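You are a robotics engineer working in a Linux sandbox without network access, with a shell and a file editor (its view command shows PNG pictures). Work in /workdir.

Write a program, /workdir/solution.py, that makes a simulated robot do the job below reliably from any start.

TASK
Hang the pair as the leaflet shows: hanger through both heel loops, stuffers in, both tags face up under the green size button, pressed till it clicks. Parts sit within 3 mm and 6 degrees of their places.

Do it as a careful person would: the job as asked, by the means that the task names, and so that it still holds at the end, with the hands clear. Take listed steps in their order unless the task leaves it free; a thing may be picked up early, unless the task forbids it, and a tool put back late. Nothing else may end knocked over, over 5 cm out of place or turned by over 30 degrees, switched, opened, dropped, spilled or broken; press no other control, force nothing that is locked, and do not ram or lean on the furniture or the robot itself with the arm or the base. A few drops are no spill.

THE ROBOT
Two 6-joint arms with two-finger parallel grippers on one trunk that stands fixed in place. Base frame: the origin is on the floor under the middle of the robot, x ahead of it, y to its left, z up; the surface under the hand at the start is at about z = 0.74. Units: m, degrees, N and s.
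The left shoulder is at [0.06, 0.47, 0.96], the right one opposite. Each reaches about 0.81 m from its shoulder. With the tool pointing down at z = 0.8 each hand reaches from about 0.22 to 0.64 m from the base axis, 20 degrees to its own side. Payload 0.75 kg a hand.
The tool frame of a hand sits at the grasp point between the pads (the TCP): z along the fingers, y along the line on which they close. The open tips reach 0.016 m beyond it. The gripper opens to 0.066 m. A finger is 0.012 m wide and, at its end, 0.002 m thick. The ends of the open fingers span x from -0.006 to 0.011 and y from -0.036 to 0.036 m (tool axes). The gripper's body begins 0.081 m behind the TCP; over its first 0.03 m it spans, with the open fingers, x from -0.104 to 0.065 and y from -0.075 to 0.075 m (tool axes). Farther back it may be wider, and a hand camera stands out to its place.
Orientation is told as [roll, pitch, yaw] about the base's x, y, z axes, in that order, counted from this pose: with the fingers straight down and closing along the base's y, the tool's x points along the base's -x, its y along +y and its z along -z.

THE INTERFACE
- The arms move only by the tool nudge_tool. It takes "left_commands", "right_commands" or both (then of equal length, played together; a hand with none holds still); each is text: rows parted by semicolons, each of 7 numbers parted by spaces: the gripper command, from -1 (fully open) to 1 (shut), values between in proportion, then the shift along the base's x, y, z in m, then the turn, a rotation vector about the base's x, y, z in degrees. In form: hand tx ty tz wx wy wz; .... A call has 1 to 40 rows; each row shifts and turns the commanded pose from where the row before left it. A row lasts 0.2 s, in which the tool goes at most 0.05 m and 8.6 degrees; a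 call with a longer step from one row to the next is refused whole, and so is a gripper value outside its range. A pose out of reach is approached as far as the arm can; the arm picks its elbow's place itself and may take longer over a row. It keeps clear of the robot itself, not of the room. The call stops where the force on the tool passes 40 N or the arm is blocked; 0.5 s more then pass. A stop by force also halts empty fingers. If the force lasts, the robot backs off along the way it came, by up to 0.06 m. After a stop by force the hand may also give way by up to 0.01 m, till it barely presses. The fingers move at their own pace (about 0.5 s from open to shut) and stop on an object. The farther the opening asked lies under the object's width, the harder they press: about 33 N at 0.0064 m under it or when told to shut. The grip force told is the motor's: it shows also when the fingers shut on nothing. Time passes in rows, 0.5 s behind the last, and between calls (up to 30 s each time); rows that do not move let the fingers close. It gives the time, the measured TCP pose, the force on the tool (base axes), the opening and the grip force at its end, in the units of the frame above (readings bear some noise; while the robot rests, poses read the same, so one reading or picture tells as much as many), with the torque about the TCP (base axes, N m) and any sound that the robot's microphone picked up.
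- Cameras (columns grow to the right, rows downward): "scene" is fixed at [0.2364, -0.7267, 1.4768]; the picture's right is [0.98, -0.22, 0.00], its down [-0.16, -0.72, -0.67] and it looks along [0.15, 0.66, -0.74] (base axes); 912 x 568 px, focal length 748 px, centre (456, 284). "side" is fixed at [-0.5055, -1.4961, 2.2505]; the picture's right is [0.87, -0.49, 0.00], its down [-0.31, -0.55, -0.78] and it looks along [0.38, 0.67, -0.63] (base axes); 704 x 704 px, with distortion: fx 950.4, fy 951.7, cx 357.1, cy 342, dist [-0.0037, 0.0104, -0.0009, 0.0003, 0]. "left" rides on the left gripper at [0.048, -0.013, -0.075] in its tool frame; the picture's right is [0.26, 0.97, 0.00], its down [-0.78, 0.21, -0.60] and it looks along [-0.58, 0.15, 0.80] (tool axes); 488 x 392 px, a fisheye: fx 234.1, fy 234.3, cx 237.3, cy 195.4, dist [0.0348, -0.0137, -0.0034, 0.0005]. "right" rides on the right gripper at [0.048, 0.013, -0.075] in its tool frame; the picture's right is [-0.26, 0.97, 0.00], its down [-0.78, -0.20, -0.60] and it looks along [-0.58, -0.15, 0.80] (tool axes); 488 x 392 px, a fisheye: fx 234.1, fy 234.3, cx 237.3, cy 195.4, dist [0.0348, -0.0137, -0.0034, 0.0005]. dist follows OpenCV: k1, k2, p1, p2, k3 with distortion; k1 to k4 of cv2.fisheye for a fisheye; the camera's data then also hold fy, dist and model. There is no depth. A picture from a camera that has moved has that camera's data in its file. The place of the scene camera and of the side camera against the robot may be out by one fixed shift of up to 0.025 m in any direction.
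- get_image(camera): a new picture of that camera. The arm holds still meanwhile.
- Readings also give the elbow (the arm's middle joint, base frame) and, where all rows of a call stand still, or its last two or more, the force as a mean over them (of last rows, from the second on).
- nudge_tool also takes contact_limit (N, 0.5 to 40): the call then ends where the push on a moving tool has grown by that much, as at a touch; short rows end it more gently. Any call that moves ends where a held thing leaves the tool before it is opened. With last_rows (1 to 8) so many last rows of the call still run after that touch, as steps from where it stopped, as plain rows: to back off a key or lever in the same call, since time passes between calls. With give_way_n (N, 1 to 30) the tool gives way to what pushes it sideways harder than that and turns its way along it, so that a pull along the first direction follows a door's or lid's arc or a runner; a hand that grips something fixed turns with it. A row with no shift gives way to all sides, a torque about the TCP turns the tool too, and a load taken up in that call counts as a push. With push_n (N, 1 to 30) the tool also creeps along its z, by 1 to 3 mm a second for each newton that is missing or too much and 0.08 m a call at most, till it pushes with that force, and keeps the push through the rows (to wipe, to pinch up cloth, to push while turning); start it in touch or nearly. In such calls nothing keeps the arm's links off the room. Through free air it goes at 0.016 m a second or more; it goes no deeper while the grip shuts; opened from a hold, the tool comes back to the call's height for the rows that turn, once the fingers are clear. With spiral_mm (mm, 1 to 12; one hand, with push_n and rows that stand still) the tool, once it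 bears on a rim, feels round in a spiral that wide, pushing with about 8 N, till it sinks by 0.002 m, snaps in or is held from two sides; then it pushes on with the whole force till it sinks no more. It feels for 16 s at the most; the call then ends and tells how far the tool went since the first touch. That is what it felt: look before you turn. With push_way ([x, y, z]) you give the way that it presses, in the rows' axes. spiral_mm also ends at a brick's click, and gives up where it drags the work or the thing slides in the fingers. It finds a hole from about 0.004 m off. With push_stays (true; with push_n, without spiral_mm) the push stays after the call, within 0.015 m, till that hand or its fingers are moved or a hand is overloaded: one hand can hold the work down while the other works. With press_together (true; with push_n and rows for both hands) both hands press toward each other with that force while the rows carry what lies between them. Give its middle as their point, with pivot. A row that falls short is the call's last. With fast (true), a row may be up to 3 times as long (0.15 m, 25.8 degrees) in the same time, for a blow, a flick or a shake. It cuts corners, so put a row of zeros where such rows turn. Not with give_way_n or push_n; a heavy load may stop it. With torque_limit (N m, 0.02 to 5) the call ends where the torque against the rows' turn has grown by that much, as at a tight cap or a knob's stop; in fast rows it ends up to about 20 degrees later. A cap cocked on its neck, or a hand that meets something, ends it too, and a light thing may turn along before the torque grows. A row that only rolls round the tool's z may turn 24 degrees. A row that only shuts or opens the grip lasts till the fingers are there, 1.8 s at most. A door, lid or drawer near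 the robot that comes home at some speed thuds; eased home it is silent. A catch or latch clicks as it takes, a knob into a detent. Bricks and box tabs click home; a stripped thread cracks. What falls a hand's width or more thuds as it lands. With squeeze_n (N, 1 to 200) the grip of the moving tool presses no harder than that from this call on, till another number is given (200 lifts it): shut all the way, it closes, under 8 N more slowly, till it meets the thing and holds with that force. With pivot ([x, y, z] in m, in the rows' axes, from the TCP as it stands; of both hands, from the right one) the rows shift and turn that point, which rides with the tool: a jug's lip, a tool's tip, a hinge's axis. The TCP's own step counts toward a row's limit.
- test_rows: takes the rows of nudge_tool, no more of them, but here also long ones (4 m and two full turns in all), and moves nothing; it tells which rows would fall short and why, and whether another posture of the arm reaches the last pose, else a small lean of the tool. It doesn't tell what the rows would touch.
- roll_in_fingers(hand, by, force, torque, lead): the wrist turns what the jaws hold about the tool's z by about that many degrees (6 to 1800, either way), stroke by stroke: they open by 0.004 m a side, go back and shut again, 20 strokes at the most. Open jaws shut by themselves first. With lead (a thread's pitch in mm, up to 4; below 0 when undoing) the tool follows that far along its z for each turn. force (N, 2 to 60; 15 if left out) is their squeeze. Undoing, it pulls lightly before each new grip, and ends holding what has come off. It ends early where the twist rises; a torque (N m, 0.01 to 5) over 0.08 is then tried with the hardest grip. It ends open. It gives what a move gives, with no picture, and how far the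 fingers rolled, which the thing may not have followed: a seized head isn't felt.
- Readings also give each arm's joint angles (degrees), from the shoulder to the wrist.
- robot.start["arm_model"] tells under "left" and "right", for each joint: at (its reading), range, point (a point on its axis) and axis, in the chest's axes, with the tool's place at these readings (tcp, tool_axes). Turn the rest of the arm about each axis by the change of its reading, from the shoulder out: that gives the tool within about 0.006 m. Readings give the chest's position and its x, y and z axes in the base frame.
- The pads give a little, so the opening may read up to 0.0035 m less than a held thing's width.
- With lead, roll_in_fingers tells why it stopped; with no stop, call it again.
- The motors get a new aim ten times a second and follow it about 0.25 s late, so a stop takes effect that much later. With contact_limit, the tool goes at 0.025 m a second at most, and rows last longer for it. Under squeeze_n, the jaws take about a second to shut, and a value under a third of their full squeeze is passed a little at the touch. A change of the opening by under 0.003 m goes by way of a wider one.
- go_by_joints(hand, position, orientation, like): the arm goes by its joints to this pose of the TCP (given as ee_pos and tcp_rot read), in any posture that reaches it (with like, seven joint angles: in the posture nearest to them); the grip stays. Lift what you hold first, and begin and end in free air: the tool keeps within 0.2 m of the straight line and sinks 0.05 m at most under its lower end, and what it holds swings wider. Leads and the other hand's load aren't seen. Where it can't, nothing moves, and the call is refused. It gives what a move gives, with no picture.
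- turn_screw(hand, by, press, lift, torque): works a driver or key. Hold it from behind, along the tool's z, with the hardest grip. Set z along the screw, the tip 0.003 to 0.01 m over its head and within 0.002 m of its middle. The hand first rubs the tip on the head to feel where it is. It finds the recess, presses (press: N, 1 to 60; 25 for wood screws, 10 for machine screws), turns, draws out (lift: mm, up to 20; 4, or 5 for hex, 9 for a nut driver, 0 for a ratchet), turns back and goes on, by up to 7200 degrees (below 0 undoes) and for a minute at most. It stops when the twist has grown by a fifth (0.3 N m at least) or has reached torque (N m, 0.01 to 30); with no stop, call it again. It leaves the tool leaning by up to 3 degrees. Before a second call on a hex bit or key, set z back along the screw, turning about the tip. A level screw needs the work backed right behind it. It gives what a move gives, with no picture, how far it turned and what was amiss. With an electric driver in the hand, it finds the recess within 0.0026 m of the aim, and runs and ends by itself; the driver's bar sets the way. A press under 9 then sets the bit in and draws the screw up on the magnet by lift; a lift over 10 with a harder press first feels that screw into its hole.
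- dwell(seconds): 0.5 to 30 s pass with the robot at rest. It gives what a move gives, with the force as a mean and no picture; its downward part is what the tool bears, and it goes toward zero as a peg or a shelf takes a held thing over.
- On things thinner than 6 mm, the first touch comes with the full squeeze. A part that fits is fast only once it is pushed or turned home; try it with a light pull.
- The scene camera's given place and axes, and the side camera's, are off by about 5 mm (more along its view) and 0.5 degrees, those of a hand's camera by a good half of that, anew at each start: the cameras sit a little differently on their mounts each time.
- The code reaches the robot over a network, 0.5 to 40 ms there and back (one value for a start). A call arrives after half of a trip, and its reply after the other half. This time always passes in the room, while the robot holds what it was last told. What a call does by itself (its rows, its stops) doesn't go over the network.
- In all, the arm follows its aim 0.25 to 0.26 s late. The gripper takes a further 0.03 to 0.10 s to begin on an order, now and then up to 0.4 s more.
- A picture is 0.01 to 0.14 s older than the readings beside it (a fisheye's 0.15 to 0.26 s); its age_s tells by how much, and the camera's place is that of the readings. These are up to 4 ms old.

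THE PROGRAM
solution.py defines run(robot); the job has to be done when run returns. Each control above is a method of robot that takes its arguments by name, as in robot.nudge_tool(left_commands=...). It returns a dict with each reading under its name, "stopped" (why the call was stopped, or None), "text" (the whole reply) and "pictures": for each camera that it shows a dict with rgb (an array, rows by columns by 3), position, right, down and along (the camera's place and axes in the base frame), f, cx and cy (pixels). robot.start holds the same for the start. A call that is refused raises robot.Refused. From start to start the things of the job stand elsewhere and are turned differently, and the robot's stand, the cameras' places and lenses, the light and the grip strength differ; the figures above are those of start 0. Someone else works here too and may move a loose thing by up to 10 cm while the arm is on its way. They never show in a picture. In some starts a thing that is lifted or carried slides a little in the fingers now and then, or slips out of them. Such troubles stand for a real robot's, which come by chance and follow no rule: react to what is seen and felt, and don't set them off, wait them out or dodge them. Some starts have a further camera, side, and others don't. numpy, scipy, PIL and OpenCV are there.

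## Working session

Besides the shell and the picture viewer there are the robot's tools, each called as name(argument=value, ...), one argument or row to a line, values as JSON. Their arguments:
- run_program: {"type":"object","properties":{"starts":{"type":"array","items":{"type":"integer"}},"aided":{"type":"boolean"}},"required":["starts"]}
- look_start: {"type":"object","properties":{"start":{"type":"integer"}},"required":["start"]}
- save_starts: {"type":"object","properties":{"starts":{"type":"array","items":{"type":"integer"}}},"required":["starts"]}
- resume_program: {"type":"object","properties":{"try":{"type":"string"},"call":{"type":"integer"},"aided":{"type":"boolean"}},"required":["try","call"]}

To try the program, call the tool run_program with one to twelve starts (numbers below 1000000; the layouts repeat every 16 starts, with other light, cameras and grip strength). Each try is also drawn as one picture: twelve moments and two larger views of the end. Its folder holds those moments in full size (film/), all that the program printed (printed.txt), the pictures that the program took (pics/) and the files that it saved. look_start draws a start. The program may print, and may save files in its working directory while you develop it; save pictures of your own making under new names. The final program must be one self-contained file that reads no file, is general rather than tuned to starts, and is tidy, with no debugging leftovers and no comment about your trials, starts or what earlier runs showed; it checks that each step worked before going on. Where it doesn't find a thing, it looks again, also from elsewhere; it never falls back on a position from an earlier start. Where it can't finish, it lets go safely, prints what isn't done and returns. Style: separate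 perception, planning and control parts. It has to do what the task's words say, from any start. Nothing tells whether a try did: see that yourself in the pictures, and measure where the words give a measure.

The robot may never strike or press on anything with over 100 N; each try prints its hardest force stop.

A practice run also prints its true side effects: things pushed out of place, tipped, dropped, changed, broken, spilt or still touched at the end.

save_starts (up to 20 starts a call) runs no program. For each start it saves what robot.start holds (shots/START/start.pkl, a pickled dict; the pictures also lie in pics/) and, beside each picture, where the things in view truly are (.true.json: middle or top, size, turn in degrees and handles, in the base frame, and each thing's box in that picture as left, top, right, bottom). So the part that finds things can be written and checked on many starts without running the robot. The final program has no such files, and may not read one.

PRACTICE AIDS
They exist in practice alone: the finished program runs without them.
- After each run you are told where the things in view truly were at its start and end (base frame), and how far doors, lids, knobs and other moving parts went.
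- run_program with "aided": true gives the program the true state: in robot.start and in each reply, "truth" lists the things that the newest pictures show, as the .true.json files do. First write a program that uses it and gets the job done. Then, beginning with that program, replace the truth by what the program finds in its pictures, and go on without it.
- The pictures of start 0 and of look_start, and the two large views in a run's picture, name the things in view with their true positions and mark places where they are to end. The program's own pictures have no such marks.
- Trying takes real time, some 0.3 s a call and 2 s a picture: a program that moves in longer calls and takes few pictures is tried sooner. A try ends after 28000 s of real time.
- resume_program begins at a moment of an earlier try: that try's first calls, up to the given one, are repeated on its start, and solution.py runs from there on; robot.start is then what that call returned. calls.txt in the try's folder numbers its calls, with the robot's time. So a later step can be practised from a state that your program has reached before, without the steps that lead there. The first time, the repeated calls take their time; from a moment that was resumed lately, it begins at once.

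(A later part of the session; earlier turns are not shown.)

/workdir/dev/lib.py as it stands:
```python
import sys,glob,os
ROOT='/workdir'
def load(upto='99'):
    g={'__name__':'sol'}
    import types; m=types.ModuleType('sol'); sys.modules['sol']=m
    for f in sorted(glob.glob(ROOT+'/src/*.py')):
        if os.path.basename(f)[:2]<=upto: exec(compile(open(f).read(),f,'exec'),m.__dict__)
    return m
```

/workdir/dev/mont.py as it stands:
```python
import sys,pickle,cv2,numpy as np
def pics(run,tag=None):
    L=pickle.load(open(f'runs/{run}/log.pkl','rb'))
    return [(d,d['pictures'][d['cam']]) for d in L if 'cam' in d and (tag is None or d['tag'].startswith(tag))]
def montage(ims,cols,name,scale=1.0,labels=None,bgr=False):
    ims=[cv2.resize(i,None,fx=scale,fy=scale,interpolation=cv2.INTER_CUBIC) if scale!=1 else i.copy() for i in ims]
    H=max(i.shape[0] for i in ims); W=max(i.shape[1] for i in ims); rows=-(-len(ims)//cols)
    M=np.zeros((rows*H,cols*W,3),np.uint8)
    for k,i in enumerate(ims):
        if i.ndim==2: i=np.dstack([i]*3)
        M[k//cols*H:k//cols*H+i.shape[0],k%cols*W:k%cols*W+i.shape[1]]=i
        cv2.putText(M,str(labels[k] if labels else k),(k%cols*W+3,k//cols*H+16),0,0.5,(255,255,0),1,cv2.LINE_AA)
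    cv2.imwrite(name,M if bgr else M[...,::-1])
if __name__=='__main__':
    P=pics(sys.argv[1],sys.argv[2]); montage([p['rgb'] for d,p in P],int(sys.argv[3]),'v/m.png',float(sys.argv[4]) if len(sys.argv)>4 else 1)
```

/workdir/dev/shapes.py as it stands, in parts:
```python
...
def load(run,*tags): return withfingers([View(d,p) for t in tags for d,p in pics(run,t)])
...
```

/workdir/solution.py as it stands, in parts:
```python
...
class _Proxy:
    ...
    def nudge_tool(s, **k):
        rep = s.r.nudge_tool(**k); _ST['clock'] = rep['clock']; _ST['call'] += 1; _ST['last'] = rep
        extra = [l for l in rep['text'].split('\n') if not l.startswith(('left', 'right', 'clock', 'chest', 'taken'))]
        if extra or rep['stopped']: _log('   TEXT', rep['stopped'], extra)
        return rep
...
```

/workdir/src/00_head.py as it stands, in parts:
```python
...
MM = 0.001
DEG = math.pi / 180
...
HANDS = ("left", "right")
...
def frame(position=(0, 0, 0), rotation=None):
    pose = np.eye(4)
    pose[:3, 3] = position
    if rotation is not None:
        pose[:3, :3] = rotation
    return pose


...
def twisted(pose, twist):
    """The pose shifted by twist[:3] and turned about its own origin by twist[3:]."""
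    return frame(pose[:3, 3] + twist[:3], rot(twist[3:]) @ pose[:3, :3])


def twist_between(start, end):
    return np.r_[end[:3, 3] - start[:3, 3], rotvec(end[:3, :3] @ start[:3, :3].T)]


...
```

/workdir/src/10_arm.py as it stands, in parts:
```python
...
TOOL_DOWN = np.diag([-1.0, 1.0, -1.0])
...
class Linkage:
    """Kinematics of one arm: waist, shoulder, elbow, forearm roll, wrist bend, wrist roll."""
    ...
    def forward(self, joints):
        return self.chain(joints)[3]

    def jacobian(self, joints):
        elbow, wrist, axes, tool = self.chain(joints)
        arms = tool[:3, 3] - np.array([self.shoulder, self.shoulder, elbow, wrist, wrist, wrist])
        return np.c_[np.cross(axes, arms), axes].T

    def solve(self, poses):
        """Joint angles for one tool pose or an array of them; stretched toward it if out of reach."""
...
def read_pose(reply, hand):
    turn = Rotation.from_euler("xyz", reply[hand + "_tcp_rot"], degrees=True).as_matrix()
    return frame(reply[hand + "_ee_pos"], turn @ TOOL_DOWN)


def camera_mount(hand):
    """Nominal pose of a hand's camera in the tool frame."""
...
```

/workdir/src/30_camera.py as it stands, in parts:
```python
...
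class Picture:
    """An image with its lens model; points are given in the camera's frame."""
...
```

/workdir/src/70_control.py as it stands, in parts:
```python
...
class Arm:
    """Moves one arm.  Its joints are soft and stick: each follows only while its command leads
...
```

```bash
cd /workdir/dev; cat > t10.py <<'EOF'
from tl import *
L=pickle.load(open('/workdir/runs/006_start1/log.pkl','rb'))
for d in L[:60]:
    h=d.get('hand') or d.get('cam')
    if h not in HANDS: continue
    K=Linkage(h); j=np.array(d[h+'_joint angles'])[[0,1,3,4,5,6]]*([-1,1,1,-1,1,-1] if h=='left' else 1)
    q=K.solve(read_pose(d,h))/DEG; e=twist_between(K.forward(j*DEG),read_pose(d,h))
    out='%s %s solve-j %s  pose-fk %s %s'%(d['tag'][:8],h[0],q-j,e[:3]/MM,e[3:]/DEG)
    if 'cam' in d:
        P=Picture(d['pictures'][h]).told_pose; e=twist_between(K.forward(j*DEG)@camera_mount(h),P); R=P[:3,:3].T; out+=' cam %s %s'%(R@e[:3]/MM,R@e[3:]/DEG)
    print(out)
EOF
python t10.py | head -50
```

```text
move l solve-j [-0.01 -0.02  0.07  0.07 -0.06 -0.1 ]  pose-fk [-0.08  0.22 -0.28] [0.08 0.   0.09]
move r solve-j [-0.04 -0.12  0.14  0.08 -0.07  0.11]  pose-fk [-0.13 -0.27  0.42] [ 0.09  0.03 -0.17]
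c r solve-j [-0.04 -0.12  0.14  0.08 -0.07  0.11]  pose-fk [-0.13 -0.27  0.42] [ 0.09  0.03 -0.17] cam [-0.64  0.65 -0.55] [ 0.05 -0.1   0.12]
s2 r solve-j [-0.02 -0.2   0.16  0.04 -0.12  0.14]  pose-fk [-0.06 -0.16  0.9 ] [ 0.14 -0.06 -0.17]
s2 r solve-j [-0.03 -0.1   0.15  0.04  0.    0.03]  pose-fk [-0.28 -0.58  0.11] [-0.02  0.06 -0.07]
s2 r solve-j [-0.03 -0.07  0.1   0.04  0.02  0.03]  pose-fk [-0.18 -0.48  0.11] [-0.02  0.06 -0.07]
s2 r solve-j [-0.07 -0.14  0.22  0.02 -0.1  -0.  ]  pose-fk [ 0.06 -0.75  0.11] [ 0.03  0.   -0.07]
c r solve-j [-0.07 -0.14  0.22  0.02 -0.1  -0.  ]  pose-fk [ 0.06 -0.75  0.11] [ 0.03  0.   -0.07] cam [-0.65  0.45 -0.6 ] [ 0.09 -0.09  0.06]
s2 r solve-j [ 0.03 -0.14  0.31  0.02 -0.19  0.1 ]  pose-fk [-0.73 -0.34 -0.29] [ 0.03  0.   -0.07]
s2 r solve-j [ 0.04 -0.04  0.06  0.04 -0.03  0.1 ]  pose-fk [-0.49  0.19  0.  ] [ 0.03  0.03 -0.07]
s2 r solve-j [-0.05 -0.08  0.13  0.04 -0.05  0.01]  pose-fk [ 0.02 -0.46  0.1 ] [ 0.03  0.03 -0.07]
s2 r solve-j [-0.04 -0.09  0.2  -0.02 -0.09  0.04]  pose-fk [-0.06 -0.71 -0.2 ] [-0.03  0.   -0.07]
c r solve-j [-0.04 -0.09  0.2  -0.02 -0.09  0.04]  pose-fk [-0.06 -0.71 -0.2 ] [-0.03  0.   -0.07] cam [-0.49  0.05 -0.29] [ 0.11 -0.14  0.08]
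s2 r solve-j [ 0.04 -0.06  0.15  0.03 -0.07  0.11]  pose-fk [-0.63 -0.04 -0.21] [ 0.    0.03 -0.07]
s2 r solve-j [ 0.02 -0.1   0.22  0.06 -0.11  0.08]  pose-fk [-0.7  -0.21 -0.21] [ 0.03  0.05 -0.07]
s2 r solve-j [ 0.03 -0.06  0.13  0.06 -0.06 -0.02]  pose-fk [-0.6  -0.01 -0.11] [0.03 0.05 0.03]
s2 r solve-j [-0.06 -0.11  0.19  0.02 -0.17  0.01]  pose-fk [ 0.19 -0.44 -0.01] [ 0.08 -0.03 -0.07]
c r solve-j [-0.06 -0.11  0.19  0.02 -0.17  0.01]  pose-fk [ 0.19 -0.44 -0.01] [ 0.08 -0.03 -0.07] cam [-0.54  0.63 -0.43] [ 0.03 -0.09  0.13]
s2 r solve-j [-0.06 -0.03  0.06  0.04 -0.03 -0.  ]  pose-fk [ 0.25 -0.37 -0.  ] [ 0.03  0.03 -0.07]
s2 r solve-j [-0.06 -0.07  0.13  0.06 -0.09 -0.01]  pose-fk [ 0.12 -0.42  0.01] [ 0.06  0.03 -0.07]
s2 r solve-j [-0.04 -0.1   0.2   0.04 -0.14  0.02]  pose-fk [-0.02 -0.45 -0.09] [ 0.06 -0.   -0.07]
s2 r solve-j [-0.02 -0.17  0.17 -0.   -0.05  0.05]  pose-fk [-0.17 -0.5   0.59] [ 0.03 -0.03 -0.07]
c r solve-j [-0.02 -0.17  0.17 -0.   -0.05  0.05]  pose-fk [-0.17 -0.5   0.59] [ 0.03 -0.03 -0.07] cam [-0.59  0.69 -0.91] [ 0.04 -0.11  0.12]
s2 r solve-j [-0.05 -0.11  0.06  0.04  0.01  0.01]  pose-fk [ 0.12 -0.34  0.69] [ 0.06 -0.   -0.07]
s2 r solve-j [-0.05 -0.16  0.18  0.05 -0.09 -0.  ]  pose-fk [-0.   -0.49  0.49] [ 0.09 -0.   -0.07]
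s2 r solve-j [-0.02 -0.09  0.13  0.01 -0.11  0.05]  pose-fk [-0.03 -0.22  0.09] [ 0.06 -0.03 -0.07]
s2 r solve-j [-0.   -0.07  0.14 -0.03 -0.13  0.08]  pose-fk [-0.04 -0.19 -0.11] [ 0.03 -0.05 -0.07]
c r solve-j [-0.   -0.07  0.14 -0.03 -0.13  0.08]  pose-fk [-0.04 -0.19 -0.11] [ 0.03 -0.05 -0.07] cam [-0.35  0.28 -0.48] [ 0.04 -0.11  0.11]
s2 r solve-j [-0.05 -0.06  0.09  0.07 -0.12 -0.01]  pose-fk [ 0.22 -0.11  0.07] [ 0.11 -0.   -0.07]
s2 r solve-j [-0.03 -0.12  0.16  0.03 -0.03  0.03]  pose-fk [-0.23 -0.53  0.25] [ 0.01  0.03 -0.07]
s2 r solve-j [-0.05 -0.1   0.13  0.03 -0.02  0.01]  pose-fk [-0.06 -0.57  0.22] [ 0.01  0.03 -0.07]
s2 r solve-j [-0.04 -0.05  0.14 -0.03 -0.05  0.03]  pose-fk [ 0.05 -0.67 -0.28] [-0.05  0.01 -0.07]
c r solve-j [-0.04 -0.05  0.14 -0.03 -0.05  0.03]  pose-fk [ 0.05 -0.67 -0.28] [-0.05  0.01 -0.07] cam [-0.71  0.06 -0.39] [ 0.11 -0.15  0.08]
s2 r solve-j [ 0.05 -0.1   0.15  0.02 -0.11  0.02]  pose-fk [-0.56  0.13  0.18] [ 0.06 -0.03  0.03]
s2 r solve-j [ 0.04 -0.09  0.17 -0.02 -0.03  0.01]  pose-fk [-0.58 -0.35 -0.04] [-0.05  0.01  0.03]
s2 r solve-j [ 0.04 -0.2   0.24 -0.02 -0.1   0.01]  pose-fk [-0.59 -0.33  0.55] [ 0.03 -0.05  0.03]
s2 r solve-j [ 0.06 -0.17  0.23 -0.04 -0.09  0.04]  pose-fk [-0.67 -0.28  0.35] [-0.   -0.05  0.03]
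c r solve-j [ 0.06 -0.17  0.23 -0.04 -0.09  0.04]  pose-fk [-0.67 -0.28  0.35] [-0.   -0.05  0.03] cam [-0.09  0.11 -1.12] [ 0.06 -0.09  0.02]
s2 r solve-j [ 0.02 -0.14  0.18  0.04 -0.09 -0.02]  pose-fk [-0.54 -0.13  0.35] [0.06 0.   0.03]
s2 r solve-j [ 0.04 -0.09  0.03  0.02  0.04  0.1 ]  pose-fk [-0.41  0.12  0.65] [ 0.03  0.   -0.07]
s2 r solve-j [ 0.05 -0.12  0.07 -0.04 -0.04  0.13]  pose-fk [-0.28  0.17  0.74] [ 0.05 -0.08 -0.07]
s2 r solve-j [ 0.02 -0.11  0.18  0.04 -0.08  0.08]  pose-fk [-0.57 -0.19  0.04] [ 0.03  0.03 -0.07]
c r solve-j [ 0.02 -0.11  0.18  0.04 -0.08  0.08]  pose-fk [-0.57 -0.19  0.04] [ 0.03  0.03 -0.07] cam [-0.23  0.05 -1.06] [ 0.09 -0.09  0.01]
s0 r solve-j [ 0.04 -0.07  0.1   0.   -0.02  0.11]  pose-fk [-0.5   0.    0.16] [ 0.    0.   -0.07]
s0 r solve-j [ 0.07 -0.14  0.19 -0.02 -0.16  0.04]  pose-fk [-0.53  0.17  0.28] [ 0.08 -0.09  0.03]
s0 r solve-j [-0.   -0.12  0.21  0.04 -0.14 -0.04]  pose-fk [-0.35 -0.28 -0.01] [ 0.06 -0.    0.03]
s0 r solve-j [ 0.01 -0.15  0.22  0.04 -0.12  0.07]  pose-fk [-0.47 -0.28  0.18] [ 0.06 -0.   -0.07]
c r solve-j [ 0.01 -0.15  0.22  0.04 -0.12  0.07]  pose-fk [-0.47 -0.28  0.18] [ 0.06 -0.   -0.07] cam [-0.14  0.07 -0.89] [ 0.04 -0.09  0.09]
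s0 r solve-j [-0.03 -0.1   0.17  0.04 -0.11  0.03]  pose-fk [-0.12 -0.33  0.05] [ 0.06 -0.   -0.07]
s0 r solve-j [-0.03 -0.11  0.12  0.04 -0.06  0.03]  pose-fk [-0.07 -0.28  0.33] [ 0.06 -0.   -0.07]
```

```bash
cd /workdir/dev; cat > t10.py <<'EOF'
from tl import *
L=pickle.load(open('/workdir/runs/006_start1/log.pkl','rb')); pc=pq=None
for d in L[:70]:
    h=d.get('hand')
    if h!='right': continue
    K=Linkage(h); q=K.solve(read_pose(d,h))/DEG; c=K.solve(frame(*d['cmd'][h]))/DEG
    if pc is not None: print(d['tag'],'dc',c-pc,'dq',q-pq,'lead',c-q)
    pc,pq=c,q
print(q)
EOF
python t10.py | head -45; sed -n 5,14p ../runs/008_start1/calls.txt | cut -c1-330
```

```text
s2 dc [-0.   -0.1  -0.13 -0.    0.23 -0.  ] dq [ 0.02  0.03 -0.07 -0.04 -0.05 -0.07] lead [-0.16  0.73 -1.21 -0.14  0.43 -0.71]
s2 dc [ 0.   -0.1  -0.13 -0.    0.23 -0.  ] dq [-0.01  0.1  -0.62 -0.    0.52 -0.41] lead [-0.15  0.54 -0.73 -0.14  0.14 -0.3 ]
s2 dc [ 0.   -0.1  -0.13 -0.    0.23 -0.  ] dq [-0.    0.03 -0.05 -0.    0.02 -0.  ] lead [-0.14  0.41 -0.81 -0.14  0.34 -0.3 ]
s2 dc [ 0.   -0.09 -0.13 -0.    0.23  0.  ] dq [-0.03 -0.07  0.12 -0.02  0.17 -0.03] lead [-0.11  0.39 -1.06 -0.12  0.4  -0.27]
s2 dc [ 0.   -0.09 -0.14 -0.    0.23  0.  ] dq [ 0.   -0.01 -0.01 -0.    0.02  0.  ] lead [-0.11  0.3  -1.19 -0.12  0.61 -0.27]
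s2 dc [ 0.   -0.09 -0.14 -0.    0.23  0.  ] dq [ 0.01  0.11 -0.25  0.02  0.45 -0.  ] lead [-0.12  0.1  -1.08 -0.14  0.39 -0.27]
s2 dc [ 0.   -0.09 -0.14 -0.    0.23  0.  ] dq [-0.09 -0.05 -0.14 -0.    0.18 -0.19] lead [-0.03  0.06 -1.08 -0.14  0.43 -0.08]
s2 dc [ 0.   -0.09 -0.14 -0.    0.23 -0.  ] dq [ 0.01 -0.01 -0.02 -0.06  0.16  0.03] lead [-0.04 -0.02 -1.2  -0.08  0.5  -0.11]
s2 dc [ 0.   -0.09 -0.14 -0.    0.23  0.  ] dq [-0.02  0.03 -0.25  0.04  0.32  0.07] lead [-0.02 -0.14 -1.09 -0.13  0.41 -0.18]
s2 dc [ 0.   -0.09 -0.14 -0.    0.23 -0.  ] dq [-0.02 -0.04 -0.13  0.04  0.26 -0.03] lead [ 0.   -0.19 -1.1  -0.16  0.39 -0.15]
s2 dc [ 0.    0.09  0.14  0.   -0.23  0.  ] dq [ 0.01  0.04 -0.09 -0.    0.05 -0.09] lead [-0.01 -0.14 -0.87 -0.16  0.1  -0.06]
s2 dc [ 0.    0.09  0.14  0.   -0.23 -0.  ] dq [ 0.01 -0.04  0.06 -0.04 -0.1   0.02] lead [-0.02 -0.01 -0.78 -0.12 -0.02 -0.08]
s2 dc [ 0.    0.09  0.14  0.   -0.23  0.  ] dq [-0.01  0.07 -0.13  0.02 -0.17 -0.01] lead [-0.01  0.01 -0.51 -0.14 -0.09 -0.07]
s2 dc [ 0.    0.09  0.14  0.   -0.23  0.  ] dq [ 0.   -0.04  0.07  0.02 -0.25 -0.  ] lead [-0.01  0.14 -0.45 -0.16 -0.06 -0.07]
s2 dc [ 0.    0.09  0.14  0.   -0.23 -0.  ] dq [ 0.02 -0.03  0.07 -0.02 -0.36  0.03] lead [-0.03  0.26 -0.37 -0.14  0.06 -0.09]
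s2 dc [ 0.    0.09  0.14  0.   -0.23  0.  ] dq [ 0.02  0.04 -0.02 -0.04 -0.1   0.04] lead [-0.06  0.32 -0.22 -0.1  -0.06 -0.13]
s2 dc [ 0.    0.09  0.13  0.   -0.23  0.  ] dq [-0.03  0.05  0.29  0.04 -0.25 -0.04] lead [-0.03  0.36 -0.37 -0.14 -0.04 -0.09]
s2 dc [ 0.    0.1   0.13  0.   -0.23  0.  ] dq [-0.01 -0.04  0.12  0.02 -0.3  -0.01] lead [-0.02  0.5  -0.36 -0.15  0.03 -0.08]
s2 dc [ 0.    0.1   0.13  0.   -0.23  0.  ] dq [ 0.04  0.07  0.15 -0.04 -0.32  0.05] lead [-0.06  0.52 -0.38 -0.11  0.12 -0.12]
s2 dc [ 0.    0.1   0.13  0.   -0.23 -0.  ] dq [ 0.02  0.02  0.   -0.04 -0.12  0.03] lead [-0.08  0.6  -0.26 -0.07  0.01 -0.15]
s2 dc [ 0.    0.1   0.13  0.   -0.22  0.  ] dq [-0.05  0.11  0.15  0.1  -0.3  -0.09] lead [-0.02  0.59 -0.28 -0.17  0.08 -0.07]
s2 dc [ 0.    0.1   0.12  0.   -0.22  0.  ] dq [ 0.03  0.04  0.07 -0.04 -0.2   0.04] lead [-0.05  0.65 -0.23 -0.13  0.06 -0.11]
s2 dc [ 0.    0.1   0.12  0.   -0.22 -0.  ] dq [-0.02  0.12  0.08  0.   -0.19 -0.02] lead [-0.03  0.63 -0.18 -0.13  0.03 -0.09]
s2 dc [ 0.    0.1   0.12  0.   -0.22  0.  ] dq [ 0.    0.05  0.41 -0.06 -0.33  0.02] lead [-0.03  0.68 -0.47 -0.07  0.14 -0.11]
s2 dc [ 0.    0.1   0.12  0.   -0.22 -0.  ] dq [-0.    0.15  0.1   0.04 -0.16 -0.02] lead [-0.03  0.64 -0.45 -0.12  0.07 -0.09]
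s2 dc [ 0.    0.1   0.12  0.   -0.22  0.  ] dq [-0.02  0.01  0.22 -0.04 -0.33 -0.  ] lead [-0.01  0.73 -0.56 -0.08  0.18 -0.09]
s2 dc [ 0.   -0.1  -0.12 -0.    0.22  0.  ] dq [ 0.   -0.01  0.07  0.   -0.07  0.  ] lead [-0.01  0.64 -0.75 -0.08  0.47 -0.09]
s2 dc [ 0.   -0.1  -0.12 -0.    0.22  0.  ] dq [ 0.02  0.03 -0.01 -0.02  0.21  0.02] lead [-0.03  0.5  -0.86 -0.06  0.48 -0.11]
s2 dc [ 0.   -0.1  -0.12 -0.    0.22 -0.  ] dq [-0.03  0.03 -0.05  0.08  0.21 -0.06] lead [-0.    0.37 -0.93 -0.14  0.5  -0.06]
s2 dc [ 0.   -0.1  -0.12 -0.    0.22  0.  ] dq [ 0.01  0.05 -0.15 -0.02  0.32  0.12] lead [-0.01  0.22 -0.9  -0.12  0.4  -0.17]
s2 dc [ 0.   -0.1  -0.12 -0.    0.22 -0.  ] dq [ 0.01 -0.03  0.04 -0.06  0.13  0.03] lead [-0.03  0.15 -1.06 -0.06  0.5  -0.21]
s2 dc [ 0.   -0.1  -0.13 -0.    0.22  0.  ] dq [-0.03  0.01  0.02  0.08  0.15 -0.06] lead [ 0.    0.04 -1.2  -0.14  0.57 -0.15]
s0 dc [-0.13  0.19 -0.33  0.    0.14 -0.13] dq [ 0.02  0.04 -0.49 -0.04  0.36  0.04] lead [-0.15  0.19 -1.05 -0.1   0.35 -0.32]
s0 dc [-0.13  0.19 -0.33  0.    0.15 -0.13] dq [-0.08 -0.07 -0.31 -0.02  0.06 -0.17] lead [-0.21  0.45 -1.07 -0.08  0.44 -0.29]
s0 dc [-0.13  0.19 -0.34  0.    0.15 -0.13] dq [-0.27  0.02 -0.28  0.06  0.13 -0.29] lead [-0.07  0.62 -1.13 -0.14  0.46 -0.13]
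s0 dc [-0.13  0.19 -0.34  0.    0.15 -0.13] dq [-0.09  0.07 -0.29 -0.    0.22 -0.09] lead [-0.12  0.73 -1.18 -0.14  0.39 -0.18]
s0 dc [-0.13  0.19 -0.34  0.    0.15 -0.13] dq [-0.14  0.24 -0.35 -0.    0.11 -0.13] lead [-0.11  0.68 -1.17 -0.14  0.44 -0.17]
s0 dc [-0.13  0.19 -0.34  0.    0.15 -0.13] dq [-0.1   0.2  -0.35 -0.    0.15 -0.1 ] lead [-0.15  0.68 -1.17 -0.14  0.43 -0.2 ]
s0 dc [-0.13  0.19 -0.35  0.    0.15 -0.13] dq [-0.19  0.26 -0.44 -0.    0.18 -0.19] lead [-0.08  0.61 -1.08 -0.14  0.4  -0.14]
s0 dc [-0.13  0.2  -0.35  0.    0.15 -0.13] dq [-0.14  0.21 -0.36 -0.    0.15 -0.14] lead [-0.07  0.6  -1.07 -0.14  0.41 -0.13]
s0 dc [-0.13  0.2  -0.35  0.    0.16 -0.13] dq [-0.11  0.18 -0.28 -0.    0.1  -0.11] lead [-0.09  0.61 -1.14 -0.14  0.47 -0.15]
s0 dc [-0.13  0.2  -0.36  0.    0.16 -0.13] dq [-0.12  0.24 -0.39 -0.    0.15 -0.12] lead [-0.1   0.57 -1.1  -0.14  0.47 -0.16]
s0 dc [ 0.13 -0.2   0.36 -0.   -0.16  0.13] dq [-0.01 -0.02  0.02 -0.    0.   -0.01] lead [ 0.03  0.4  -0.77 -0.14  0.31 -0.03]
s0 dc [ 0.13 -0.2   0.35 -0.   -0.16  0.13] dq [0. 0. 0. 0. 0. 0.] lead [ 0.16  0.2  -0.42 -0.14  0.16  0.1 ]
s0 dc [ 0.13 -0.2   0.35 -0.   -0.15  0.13] dq [ 0.08  0.03  0.23 -0.02 -0.03  0.09] lead [ 0.21 -0.03 -0.29 -0.11  0.04  0.14]
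5 29.8 s nudge_tool
6 29.9 s get_image
7 31.8 s nudge_tool
8 32.5 s nudge_tool
9 33.5 s nudge_tool
10 34.6 s nudge_tool
11 34.6 s get_image
12 35.8 s nudge_tool
13 36.7 s nudge_tool
14 37.6 s nudge_tool
```

```bash
cd /workdir; cat > dev/e6.py <<'EOF'
import pickle
def run(robot):
    L=[]; h='left'; K=Linkage(h)
    rep=robot.go_by_joints(hand=h,position=[0.36,0.25,0.90],orientation=[5,10,-20])
    print(rep['text'][:200])
    def go(tag,rows):
        rep=robot.nudge_tool(left_commands='; '.join('-1 '+' '.join('%.6f'%v for v in r) for r in rows))
        L.append((tag,np.array(rows),{k:v for k,v in rep.items() if k.startswith('left') or k=='clock'}))
    Z=[0]*6
    go('0',[Z])
    for tag,st in (('rz',[0,0,0,0,0,.15]),('ty',[0,.0003,0,0,0,0]),('rx',[0,0,0,.15,0,0])):
        st=np.array(st); go(tag+'p',[st*8]*2)
        for k in range(14): go(tag,[st])
        for k in range(14): go(tag+'-',[-st])
    rng=np.random.default_rng(0); c=K.solve(frame([0.36,0.25,0.90],Rotation.from_euler('xyz',[5,10,-20],degrees=True).as_matrix()@TOOL_DOWN)); 
    for k in range(40):
        n=c+rng.normal(0,1,6)*DEG*np.array([.5,1.2,.8,.7,.7,.7])*(rng.random(6)<.6); t=twist_between(K.forward(c),K.forward(n)); c=n
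        go('rnd',[np.r_[t[:3],t[3:]/DEG]])
        if k%4==0: go('still',[Z]*3)
    pickle.dump(L,open('e6.pkl','wb'))
EOF
cat src/00_head.py src/10_arm.py dev/e6.py > solution.py
```

```text
(no output)
```

run_program(
  starts=[1],
)

```text
start 1: the program ran to its end; ended at 107 s after 139 calls; force stops 0; side effects: none; picture: runs/009_start1/film.png
truly, at the start (base frame, m): studded hanger middle [0.352, 0.294, 0.771], turned -81.0 degrees; kraft tag middle [0.377, 0.196, 0.763], turned -81.0 degrees; barcode tag middle [0.388, 0.132, 0.763], turned -81.0 degrees; light blue trainer middle [0.434, -0.474, 0.782], turned -94.0 degrees; pulp stuffer middle [0.261, -0.169, 0.772], turned 27.0 degrees; light blue trainer middle [0.401, -0.258, 0.782], turned -164.0 degrees; pulp stuffer middle [0.601, -0.306, 0.772], turned 46.0 degrees; green size button middle [0.263, 0.268, 0.748], turned 163.0 degrees; shoe strap middle [0.403, -0.268, 0.802], turned to -0.0 degrees (shut 0.0, open 110.0); tag rest middle [0.372, 0.231, 0.751], turned -81.0 degrees; yellow size button middle [0.47, 0.22, 0.748], turned -90.0 degrees; shoe strap middle [0.443, -0.474, 0.802], turned to -0.0 degrees (shut 0.0, open 110.0); red size button middle [0.51, 0.28, 0.748], turned -90.0 degrees; leaflet middle [0.721, 0.06, 0.873], turned -74.0 degrees
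truly, at the end (base frame, m): studded hanger middle [0.352, 0.294, 0.771], turned -81.0 degrees; kraft tag middle [0.377, 0.196, 0.763], turned -81.0 degrees; barcode tag middle [0.388, 0.132, 0.763], turned -81.0 degrees; light blue trainer middle [0.434, -0.474, 0.782], turned -94.0 degrees; pulp stuffer middle [0.261, -0.169, 0.772], turned 27.0 degrees; light blue trainer middle [0.401, -0.258, 0.782], turned -164.0 degrees; pulp stuffer middle [0.601, -0.306, 0.772], turned 46.0 degrees; green size button middle [0.263, 0.268, 0.748], turned 163.0 degrees; tag rest middle [0.372, 0.231, 0.751], turned -81.0 degrees; yellow size button middle [0.47, 0.22, 0.748], turned -90.0 degrees; red size button middle [0.51, 0.28, 0.748], turned -90.0 degrees; shoe strap middle [0.403, -0.268, 0.802], turned to -0.0 degrees (shut 0.0, open 110.0); shoe strap middle [0.443, -0.474, 0.802], turned to -0.0 degrees (shut 0.0, open 110.0)
truly, parts that move: shoe strap turns from 0 (shut) to 110 (open) degrees: -0 at the start, -0 to -0 on the way, -0 at the end; shoe strap turns from 0 (shut) to 110 (open) degrees: -0 at the start, -0 to -0 on the way, -0 at the end
clock: 1.2
left_ee_pos: [0.3597, 0.2483, 0.9008]
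left_tcp_rot: [5.1, 10.1, -20.0]
left_contact_force: [2.6, -2.6, 5.9]
left_moment: [0.14, 0.33, 0.08]
left_finger_gap: 0.0657
left_gripper_force: 0.1
l
```

```bash
cd /workdir/dev; cat > t10.py <<'EOF'
from tl import *
L=pickle.load(open('/workdir/runs/009_start1/e6.pkl','rb')); h='left'; K=Linkage(h)
C=frame([0.36,0.25,0.90],Rotation.from_euler('xyz',[5,10,-20],degrees=True).as_matrix()@TOOL_DOWN); C0=C
pc=K.solve(C)/DEG; pq=pc; print(pc)
a,b=int(sys.argv[1]),int(sys.argv[2])
for i,(tag,rows,d) in enumerate(L):
    for r in rows: C=twisted(C,np.r_[r[:3],r[3:]*DEG])
    q=K.solve(read_pose(d,h))/DEG; c=K.solve(C)/DEG; tau=K.jacobian(q*DEG).T@np.r_[d[h+'_contact_force'],d[h+'_moment']]
    if a<=i<b: print('%-5s'%tag,'dc',np.round(c-pc,2),'dq',np.round(q-pq,2),'lead',np.round(c-q,2),'tau/K',np.round(-tau/Arm.STIFFNESS/DEG,1))
    pc,pq=c,q
EOF
python t10.py 0 30;python t10.py 59 76; python t10.py 88 125
```

```text
[-37.24  16.39 100.35   1.9   74.29 -17.49]
0     dc [0. 0. 0. 0. 0. 0.] dq [-0.17  0.14 -0.21  0.    0.29 -0.15] lead [ 0.17 -0.14  0.21 -0.   -0.29  0.15] tau/K [0.4 0.5 0.6 1.4 0.2 0.2]
rzp   dc [ 0.22  0.04 -0.06 -0.43  0.08 -2.02] dq [ 0.22  0.1   0.12 -0.14 -0.1  -1.62] lead [ 0.18 -0.2   0.03 -0.29 -0.11 -0.25] tau/K [ 0.4  0.5  0.9 -0.3  1.4 -0.3]
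rz    dc [ 0.01  0.   -0.   -0.03  0.   -0.13] dq [ 0.   -0.02  0.07 -0.02 -0.05 -0.09] lead [ 0.19 -0.18 -0.04 -0.3  -0.05 -0.29] tau/K [ 0.1  0.5  0.7 -1.3  0.9 -0.3]
rz    dc [ 0.01  0.   -0.   -0.03  0.   -0.13] dq [ 0.03  0.01  0.03 -0.12 -0.02 -0.53] lead [ 0.17 -0.19 -0.07 -0.21 -0.03  0.12] tau/K [ 0.1  0.4  0.4 -0.7  0.  -0.3]
rz    dc [ 0.01  0.   -0.   -0.03  0.   -0.13] dq [ 0.01 -0.01  0.04 -0.02 -0.03 -0.08] lead [ 0.17 -0.18 -0.12 -0.22  0.    0.07] tau/K [-0.3  0.3  0.3 -1.7 -0.3 -0.3]
rz    dc [ 0.01  0.   -0.   -0.03  0.   -0.13] dq [ 0.03  0.04 -0.    0.01 -0.04  0.02] lead [ 0.16 -0.22 -0.12 -0.25  0.05 -0.08] tau/K [ 0.   0.3  0.3 -1.  -0.4 -0.6]
rz    dc [ 0.01  0.   -0.   -0.03  0.   -0.13] dq [ 0.    0.01  0.01  0.   -0.02 -0.  ] lead [ 0.17 -0.22 -0.13 -0.28  0.07 -0.21] tau/K [-0.1  0.3  0.5 -1.4  0.2 -0.2]
rz    dc [ 0.01  0.   -0.   -0.03  0.   -0.13] dq [-0.02  0.02  0.02  0.05  0.   -0.23] lead [ 0.21 -0.24 -0.16 -0.36  0.08 -0.1 ] tau/K [ 0.5  0.4  0.4  0.  -0.2 -0.4]
rz    dc [ 0.01  0.   -0.   -0.03  0.   -0.13] dq [ 0.11  0.05 -0.05 -0.38  0.09  0.03] lead [ 0.11 -0.29 -0.11 -0.   -0.01 -0.26] tau/K [ 0.5  0.2 -0.2  0.7 -1.6  0.1]
rz    dc [ 0.01  0.   -0.   -0.03  0.   -0.13] dq [ 0.08 -0.01  0.03 -0.12 -0.05 -0.08] lead [ 0.04 -0.28 -0.14  0.09  0.05 -0.3 ] tau/K [ 0.2  0.2  0.2 -0.5 -0.2 -0.4]
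rz    dc [ 0.01  0.   -0.   -0.03  0.   -0.13] dq [ 0.   -0.04  0.05 -0.02 -0.02 -0.09] lead [ 0.05 -0.24 -0.2   0.08  0.07 -0.34] tau/K [ 0.5  0.2  0.1  0.4 -0.3 -0.2]
rz    dc [ 0.01  0.   -0.   -0.03  0.   -0.13] dq [ 0.   -0.01  0.04  0.   -0.03  0.  ] lead [ 0.06 -0.22 -0.24  0.05  0.1  -0.47] tau/K [ 0.5  0.2  0.1  0.6 -0.2 -0.1]
rz    dc [ 0.01  0.   -0.   -0.03  0.   -0.13] dq [-0.01  0.02 -0.01  0.08  0.02 -0.12] lead [ 0.08 -0.25 -0.24 -0.05  0.08 -0.47] tau/K [ 0.4  0.2  0.2  0.2 -0.1 -0.3]
rz    dc [ 0.01  0.   -0.   -0.03  0.   -0.13] dq [ 0.04 -0.01  0.04 -0.07 -0.02 -0.33] lead [ 0.06 -0.24 -0.28 -0.    0.11 -0.26] tau/K [-0.2  0.2  0.1 -1.4 -0.4 -0.3]
rz    dc [ 0.01  0.   -0.   -0.03  0.   -0.13] dq [-0.02  0.02 -0.01  0.07  0.02 -0.14] lead [ 0.1  -0.26 -0.27 -0.1   0.09 -0.25] tau/K [-0.5  0.2  0.1 -2.  -0.3 -0.4]
rz    dc [ 0.01  0.   -0.   -0.03  0.   -0.13] dq [ 0.01 -0.    0.03 -0.04 -0.02 -0.17] lead [ 0.1  -0.25 -0.3  -0.09  0.11 -0.2 ] tau/K [ 0.1  0.2  0.2 -0.9 -0.1 -0.5]
rz-   dc [-0.01 -0.    0.    0.03 -0.    0.13] dq [ 0.01  0.08 -0.05 -0.06  0.06 -0.07] lead [ 0.08 -0.34 -0.25 -0.    0.05 -0.01] tau/K [ 0.4  0.2  0.2  0.  -0.1 -0.4]
rz-   dc [-0.01 -0.    0.    0.03 -0.    0.13] dq [ 0.   -0.02  0.04  0.   -0.01  0.  ] lead [ 0.06 -0.31 -0.28  0.02  0.06  0.12] tau/K [ 0.4 -0.  -0.5  1.  -1.7 -0.2]
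rz-   dc [-0.01 -0.    0.    0.03 -0.    0.13] dq [0. 0. 0. 0. 0. 0.] lead [ 0.05 -0.32 -0.28  0.05  0.05  0.24] tau/K [-0.   0.1 -0.2 -0.3 -1.3  0.1]
rz-   dc [-0.01 -0.    0.    0.03 -0.    0.13] dq [ 0.    0.01  0.01  0.   -0.02 -0.  ] lead [ 0.03 -0.33 -0.29  0.08  0.07  0.37] tau/K [ 0.3  0.2  0.2  0.7 -0.1 -0. ]
rz-   dc [-0.01 -0.    0.    0.03 -0.    0.13] dq [-0.02  0.05 -0.04  0.02  0.08  0.28] lead [ 0.04 -0.38 -0.24  0.08 -0.02  0.22] tau/K [-0.4  0.1 -0.3 -0.3 -1.5  0.2]
rz-   dc [-0.01 -0.    0.    0.03 -0.    0.13] dq [-0.01 -0.    0.    0.02 -0.    0.08] lead [ 0.03 -0.38 -0.24  0.09 -0.02  0.26] tau/K [ 0.1  0.1 -0.3  1.1 -1.6  0.4]
rz-   dc [-0.01 -0.    0.    0.03 -0.    0.13] dq [ 0.01  0.02 -0.01  0.   -0.01  0.01] lead [ 0.01 -0.4  -0.23  0.11 -0.01  0.38] tau/K [ 0.2  0.  -0.4  0.9 -1.8  0.2]
rz-   dc [-0.01 -0.    0.    0.03 -0.    0.13] dq [ 0.01 -0.03  0.03 -0.01 -0.05  0.4 ] lead [-0.01 -0.38 -0.26  0.15  0.04  0.11] tau/K [ 0.3  0.1 -0.3  1.1 -1.5  0.4]
rz-   dc [-0.01 -0.    0.    0.03 -0.    0.13] dq [0. 0. 0. 0. 0. 0.] lead [-0.02 -0.38 -0.25  0.18  0.03  0.23] tau/K [-0.3  0.  -0.3 -0.3 -1.3  0.2]
rz-   dc [-0.01 -0.    0.    0.03 -0.    0.13] dq [-0.01  0.06 -0.06  0.02  0.09  0.28] lead [-0.02 -0.45 -0.19  0.18 -0.06  0.08] tau/K [ 0.1  0.  -0.4  0.7 -1.6  0.2]
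rz-   dc [-0.01 -0.    0.    0.03 -0.    0.13] dq [0. 0. 0. 0. 0. 0.] lead [-0.04 -0.45 -0.18  0.21 -0.06  0.2 ] tau/K [-0.3  0.1 -0.4 -0.1 -1.7  0.2]
rz-   dc [-0.01 -0.    0.    0.03 -0.    0.13] dq [ 0.    0.01  0.01  0.   -0.02 -0.  ] lead [-0.05 -0.46 -0.19  0.24 -0.05  0.33] tau/K [-0.4  0.1 -0.4  0.1 -1.7  0.4]
rz-   dc [-0.01 -0.    0.    0.03 -0.    0.13] dq [ 0.02 -0.02  0.03 -0.03 -0.05  0.32] lead [-0.08 -0.44 -0.22  0.3  -0.01  0.14] tau/K [-0.3  0.1 -0.3 -0.1 -1.4  0.1]
rz-   dc [-0.01 -0.    0.    0.03 -0.    0.13] dq [ 0.01 -0.01  0.02  0.   -0.01  0.01] lead [-0.11 -0.43 -0.23  0.32 -0.01  0.25] tau/K [-0.2  0.1 -0.3  0.  -1.4  0.3]
[-37.24  16.39 100.35   1.9   74.29 -17.49]
rxp   dc [-0.91  0.93 -1.15  1.73  1.73 -1.67] dq [-0.66  0.07 -0.63  1.27  1.33 -1.22] lead [-0.23 -0.   -0.93  0.24  0.45 -0.43] tau/K [-0.8 -0.3 -1.5 -0.4 -4.4 -0. ]
rx    dc [-0.06  0.06 -0.07  0.11  0.11 -0.1 ] dq [-0.13  0.16 -0.15  0.27  0.24 -0.38] lead [-0.16 -0.1  -0.85  0.07  0.32 -0.15] tau/K [-0.7 -0.2 -1.4 -0.1 -4.4 -0.2]
rx    dc [-0.06  0.06 -0.07  0.11  0.11 -0.1 ] dq [-0.12  0.05 -0.06  0.07  0.06 -0.13] lead [-0.09 -0.09 -0.86  0.11  0.37 -0.12] tau/K [-0.7 -0.2 -1.3  0.1 -4.  -0.2]
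rx    dc [-0.06  0.06 -0.07  0.11  0.11 -0.1 ] dq [-0.06 -0.06  0.03  0.02 -0.06 -0.07] lead [-0.09  0.03 -0.96  0.19  0.54 -0.14] tau/K [-0.4 -0.2 -1.3  0.3 -3.9 -0.2]
rx    dc [-0.06  0.06 -0.07  0.1   0.11 -0.1 ] dq [-0.11  0.14 -0.15  0.3   0.27 -0.26] lead [-0.04 -0.05 -0.88 -0.    0.39  0.02] tau/K [-0.8 -0.3 -1.4  0.1 -4.4 -0.1]
rx    dc [-0.06  0.06 -0.07  0.1   0.11 -0.1 ] dq [ 0.03  0.03 -0.05 -0.05  0.12 -0.04] lead [-0.12 -0.02 -0.9   0.16  0.38 -0.04] tau/K [-0.4 -0.2 -1.4  0.  -4.5 -0.3]
rx    dc [-0.06  0.06 -0.07  0.1   0.11 -0.1 ] dq [-0.01  0.02 -0.06  0.02  0.03  0.09] lead [-0.17  0.02 -0.91  0.24  0.46 -0.22] tau/K [-0.5 -0.3 -1.4 -0.5 -4.1 -0.1]
rx    dc [-0.06  0.06 -0.07  0.1   0.11 -0.1 ] dq [-0.23  0.13 -0.17  0.27  0.29 -0.37] lead [ 0.   -0.05 -0.81  0.08  0.27  0.05] tau/K [-0.4 -0.2 -1.3  1.  -4.3  0. ]
rx    dc [-0.06  0.06 -0.07  0.1   0.11 -0.1 ] dq [-0.02 -0.04  0.04  0.03 -0.1  -0.04] lead [-0.03  0.04 -0.92  0.15  0.48 -0.01] tau/K [-0.3 -0.2 -1.2  1.3 -3.9 -0.1]
rx    dc [-0.06  0.06 -0.07  0.1   0.11 -0.1 ] dq [ 0.01  0.03 -0.06  0.    0.04  0.01] lead [-0.09  0.08 -0.93  0.25  0.55 -0.12] tau/K [-0.2 -0.2 -1.1  1.4 -3.8  0.1]
rx    dc [-0.06  0.06 -0.07  0.1   0.11 -0.1 ] dq [-0.11  0.08 -0.08  0.33  0.16 -0.28] lead [-0.04  0.05 -0.92  0.02  0.5   0.07] tau/K [-0.6 -0.1 -1.   0.3 -3.2 -0.2]
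rx    dc [-0.06  0.06 -0.07  0.1   0.11 -0.1 ] dq [ 0.02  0.03 -0.04 -0.03  0.09  0.04] lead [-0.12  0.08 -0.95  0.16  0.52 -0.07] tau/K [-0.8 -0.3 -1.5  0.4 -4.6  0. ]
rx    dc [-0.05  0.06 -0.07  0.1   0.11 -0.1 ] dq [-0.13  0.41 -0.36  0.27  0.52 -0.23] lead [-0.04 -0.26 -0.66 -0.01  0.1   0.06] tau/K [-0.3 -0.3 -1.5  1.7 -4.7 -0. ]
rx    dc [-0.05  0.06 -0.07  0.1   0.11 -0.1 ] dq [-0.    0.02 -0.04 -0.    0.01 -0.  ] lead [-0.09 -0.23 -0.7   0.1   0.2  -0.03] tau/K [-0.3 -0.2 -1.3  1.3 -4.   0.2]
rx    dc [-0.05  0.06 -0.07  0.1   0.11 -0.1 ] dq [ 0.01  0.03 -0.06  0.    0.04  0.01] lead [-0.15 -0.19 -0.7   0.2   0.28 -0.14] tau/K [-0.8 -0.2 -1.3  0.1 -4.2  0.2]
rx-   dc [ 0.05 -0.06  0.07 -0.1  -0.11  0.1 ] dq [-0.    0.01 -0.04 -0.    0.03  0.  ] lead [-0.09 -0.27 -0.59  0.1   0.13 -0.04] tau/K [-0.5 -0.2 -1.1  0.7 -3.6  0.1]
rx-   dc [ 0.05 -0.06  0.07 -0.1  -0.11  0.1 ] dq [-0.    0.02 -0.04 -0.    0.01 -0.  ] lead [-0.03 -0.35 -0.48 -0.    0.01  0.05] tau/K [-0.6 -0.1 -1.   0.4 -3.4  0.1]
[-37.24  16.39 100.35   1.9   74.29 -17.49]
rnd   dc [-0.   -0.    0.52  0.   -0.02  0.25] dq [ 0.04  0.04  0.62 -0.02 -0.57  0.02] lead [ 0.12 -1.16  0.19 -0.22 -0.    0.51] tau/K [0.8 0.3 0.9 0.6 2.5 0. ]
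still dc [0. 0. 0. 0. 0. 0.] dq [ 0.01 -0.03  0.09  0.   -0.06  0.  ] lead [ 0.11 -1.14  0.1  -0.23  0.06  0.51] tau/K [ 0.3  0.2  0.9 -0.5  2.5 -0.1]
rnd   dc [-1.17 -0.28 -1.   -0.51  0.02 -0.01] dq [-0.88 -0.04 -0.29 -0.42  0.05  0.22] lead [-0.17 -1.38 -0.61 -0.32  0.03  0.28] tau/K [-0.2 -0.5 -1.  -0.4 -2.  -0. ]
rnd   dc [-0.    0.11 -0.6   0.01 -0.31  0.14] dq [-0.01  0.01 -0.51 -0.34 -0.02  0.64] lead [-0.17 -1.28 -0.7   0.03 -0.26 -0.22] tau/K [-0.4 -0.5 -1.  -0.4 -2.6  0.1]
rnd   dc [-0.33 -0.16  0.63  0.01 -0.88 -0.03] dq [-0.2  -0.03 -0.02 -0.01 -0.81 -0.1 ] lead [-0.29 -1.42 -0.05  0.05 -0.33 -0.15] tau/K [-0.3 -0.1  0.2 -1.1  0.8  0.1]
rnd   dc [ 0.9   1.59  0.29  0.01 -0.03  0.46] dq [ 0.6   0.22  0.06  0.01 -0.19  0.19] lead [ 0.01 -0.05  0.18  0.04 -0.17  0.12] tau/K [0.6 0.5 0.6 1.1 0.3 0.2]
still dc [0. 0. 0. 0. 0. 0.] dq [ 0.03 -0.01  0.12 -0.02 -0.11 -0.07] lead [-0.01 -0.04  0.05  0.06 -0.06  0.2 ] tau/K [0.2 0.5 0.6 0.2 0.1 0.3]
rnd   dc [-0.22  0.    1.41 -0.35 -0.02 -0.  ] dq [-0.01  0.04  1.16 -0.21 -0.01  0.13] lead [-0.22 -0.07  0.3  -0.08 -0.07  0.06] tau/K [-0.3  0.5  0.5 -1.4  0.4  0.4]
rnd   dc [-0.   -0.74  1.47  0.   -0.47 -0.01] dq [-0.02  0.04  1.54 -0.1  -0.44 -0.02] lead [-0.21 -0.85  0.23  0.03 -0.11  0.06] tau/K [ 0.1  0.3  0.9 -0.8  2.1 -0.1]
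rnd   dc [-0.64 -0.01  0.    0.   -0.52 -0.02] dq [-0.69 -0.03  0.14  0.01 -0.65  0.04] lead [-0.16 -0.83  0.1   0.02  0.02  0.01] tau/K [ 0.   0.3  0.9 -0.3  2.3  0.4]
rnd   dc [ 0.08 -0.71 -1.09  0.    0.37  0.01] dq [-0.07  0.   -0.16  0.01  0.16  0.03] lead [-0.01 -1.55 -0.83  0.02  0.24 -0.02] tau/K [ 0.2 -0.6 -0.9  1.1 -1.1 -0. ]
still dc [0. 0. 0. 0. 0. 0.] dq [ 0.05  0.01 -0.14 -0.09  0.09  0.08] lead [-0.06 -1.56 -0.69  0.1   0.14 -0.09] tau/K [-0.6 -0.5 -0.7 -1.  -0.8 -0.2]
rnd   dc [-0.    0.46  0.01  0.08 -0.06  0.14] dq [-0.04 -0.04  0.    0.06 -0.15 -0.08] lead [-0.02 -1.06 -0.69  0.12  0.23  0.12] tau/K [-0.1 -0.2 -0.3  0.4 -0.5  0.1]
rnd   dc [ 0.41  1.03  0.03 -1.01  0.02 -0.52] dq [ 0.23  0.04 -0.08 -0.53  0.11 -0.09] lead [ 0.16 -0.07 -0.57 -0.36  0.15 -0.31] tau/K [ 0.6  0.1 -0.4  0.7 -2.1 -0.2]
rnd   dc [ 0.14  0.44  0.01 -0.02  0.71  0.02] dq [ 0.05  0.46 -0.05 -0.04  0.36 -0.26] lead [ 0.25 -0.09 -0.51 -0.33  0.51 -0.02] tau/K [ 0.4  0.  -0.7  0.7 -2.5 -0.5]
rnd   dc [ 0.2   0.01 -0.31 -0.01  0.02 -0.55] dq [ 0.18  0.01 -0.02 -0.14  0.02 -0.47] lead [ 0.27 -0.09 -0.8  -0.21  0.51 -0.11] tau/K [ 0.3 -0.2 -1.  -0.  -3.  -0.5]
still dc [0. 0. 0. 0. 0. 0.] dq [ 0.03  0.01 -0.03  0.01  0.02  0.03] lead [ 0.24 -0.1  -0.77 -0.21  0.48 -0.13] tau/K [ 0.7 -0.  -0.8  0.9 -2.9 -0.3]
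rnd   dc [-0.    0.36 -0.08  0.01 -0.01  0.35] dq [-0.03  0.12 -0.07  0.05  0.08 -0.03] lead [ 0.27  0.14 -0.77 -0.26  0.39  0.25] tau/K [ 0.4 -0.  -0.8  0.3 -3.1 -0.4]
rnd   dc [-0.01 -0.01  0.01  0.02 -0.02  0.63] dq [ 0.19  0.34 -0.04 -0.25  0.26  0.81] lead [ 0.07 -0.21 -0.72  0.01  0.11  0.07] tau/K [ 0.1 -0.3 -1.5  0.  -4.4 -0.1]
rnd   dc [-0.12 -0.25 -0.84  0.43 -0.12 -0.31] dq [-0.01 -0.03 -0.59  0.34 -0.   -0.16] lead [-0.04 -0.43 -0.98  0.1  -0.01 -0.07] tau/K [-0.3 -0.4 -1.3  0.4 -4.3 -0. ]
rnd   dc [-0.66  1.31  0.03 -0.21  1.12  0.03] dq [-0.66  0.95 -0.28 -0.01  0.72 -0.01] lead [-0.03 -0.07 -0.67 -0.1   0.39 -0.03] tau/K [ 0.  -0.2 -1.1  0.  -3.7 -0.3]
still dc [0. 0. 0. 0. 0. 0.] dq [-0.02  0.04 -0.02 -0.01 -0.02 -0.02] lead [-0.01 -0.11 -0.65 -0.1   0.41 -0.01] tau/K [-0.3 -0.1 -0.8 -0.9 -2.9 -0.4]
rnd   dc [ 0.37  0.98 -0.    0.11 -0.01  0.  ] dq [ 0.19  0.99 -0.06  0.05  0.06 -0.03] lead [ 0.16 -0.12 -0.59 -0.03  0.35  0.02] tau/K [ 0.4 -0.  -0.7  1.  -3.  -0.2]
rnd   dc [ 0.29 -0.   -0.02 -0.61  0.01 -0.05] dq [ 0.24  0.06 -0.01 -0.51 -0.    0.  ] lead [ 0.21 -0.19 -0.6  -0.13  0.36 -0.03] tau/K [ 0.2  0.  -0.8 -0.6 -3.5 -0.4]
rnd   dc [-0.09 -0.02 -0.8   0.02 -0.01  0.83] dq [ 0.1   0.06 -0.78 -0.07  0.32  0.37] lead [ 0.03 -0.27 -0.62 -0.04  0.02  0.42] tau/K [-0.7 -0.2 -1.2 -0.5 -4.3  0.4]
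rnd   dc [-0.59  1.54  0.04  0.03 -0.39  1.2 ] dq [-0.43  1.44 -0.04  0.03 -0.52  1.49] lead [-0.13 -0.16 -0.54 -0.04  0.16  0.14] tau/K [-0.9 -0.1 -1.  -1.5 -3.8  0.1]
still dc [0. 0. 0. 0. 0. 0.] dq [-0.01  0.14 -0.   -0.04 -0.04  0.01] lead [-0.12 -0.3  -0.54 -0.01  0.2   0.13] tau/K [-0.7 -0.2 -1.2 -0.7 -4.   0.1]
rnd   dc [ 0.01  1.29 -0.74  0.55  0.59 -0.44] dq [-0.01  1.3  -0.56  0.3   0.43 -0.17] lead [-0.1  -0.31 -0.71  0.24  0.37 -0.14] tau/K [-0.7 -0.3 -1.4 -0.2 -4.4 -0. ]
rnd   dc [ 0.   -0.   -0.01 -0.43  0.01  0.  ] dq [-0.09  0.06 -0.06  0.07  0.04 -0.11] lead [-0.01 -0.37 -0.66 -0.26  0.33 -0.03] tau/K [-0.3 -0.2 -1.2  0.5 -3.7  0.1]
rnd   dc [-0.01 -0.   -0.6  -0.9   0.99  0.34] dq [ 0.02 -0.02 -0.33 -1.01  0.78  0.08] lead [-0.04 -0.36 -0.93 -0.15  0.54  0.23] tau/K [ 0.1 -0.4 -1.4 -0.  -4.   0.1]
rnd   dc [ 0.   -0.   -0.03 -0.81 -0.98 -0.02] dq [-0.02  0.02 -0.23 -0.63 -0.19  0.11] lead [-0.02 -0.38 -0.72 -0.33 -0.24  0.09] tau/K [ 0.2 -0.3 -1.4 -0.  -5.4 -0.2]
still dc [0. 0. 0. 0. 0. 0.] dq [-0.02  0.02 -0.13 -0.07 -0.01 -0.01] lead [ 0.   -0.4  -0.59 -0.26 -0.23  0.1 ] tau/K [ 0.2 -0.2 -1.1 -0.9 -4.5 -0.4]
rnd   dc [-0.    1.45  0.53  0.39 -0.03  0.18] dq [ 0.02  0.99  0.06  0.01 -0.54  0.26] lead [-0.03  0.06 -0.12  0.12  0.28  0.03] tau/K [-0.   0.4  0.5  1.1 -0.   0.2]
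rnd   dc [ 0.01  1.49 -0.9  -0.02  0.14 -0.55] dq [-0.03  1.8  -0.32  0.05  0.15 -0.25] lead [ 0.02 -0.24 -0.7   0.05  0.27 -0.28] tau/K [ 0.4 -0.3 -1.5  0.6 -4.8 -0.1]
rnd   dc [-0.    1.15 -0.09  0.29 -0.27 -0.01] dq [-0.02  0.97 -0.02  0.38 -0.06 -0.21] lead [ 0.03 -0.06 -0.76 -0.03  0.06 -0.07] tau/K [-0.7 -0.1 -1.1 -0.8 -4.7 -0.1]
rnd   dc [-0.17 -0.01  0.    0.84 -1.19 -0.04] dq [ 0.03  0.2  -0.15  0.45 -0.99  0.06] lead [-0.17 -0.27 -0.61  0.36 -0.13 -0.17] tau/K [-0.1 -0.2 -1.1  0.6 -4.6  0.1]
still dc [0. 0. 0. 0. 0. 0.] dq [-0.01  0.01 -0.01  0.03 -0.09 -0.03] lead [-0.16 -0.28 -0.59  0.33 -0.04 -0.14] tau/K [-0.3 -0.1 -1.   0.3 -4.2  0.1]
```

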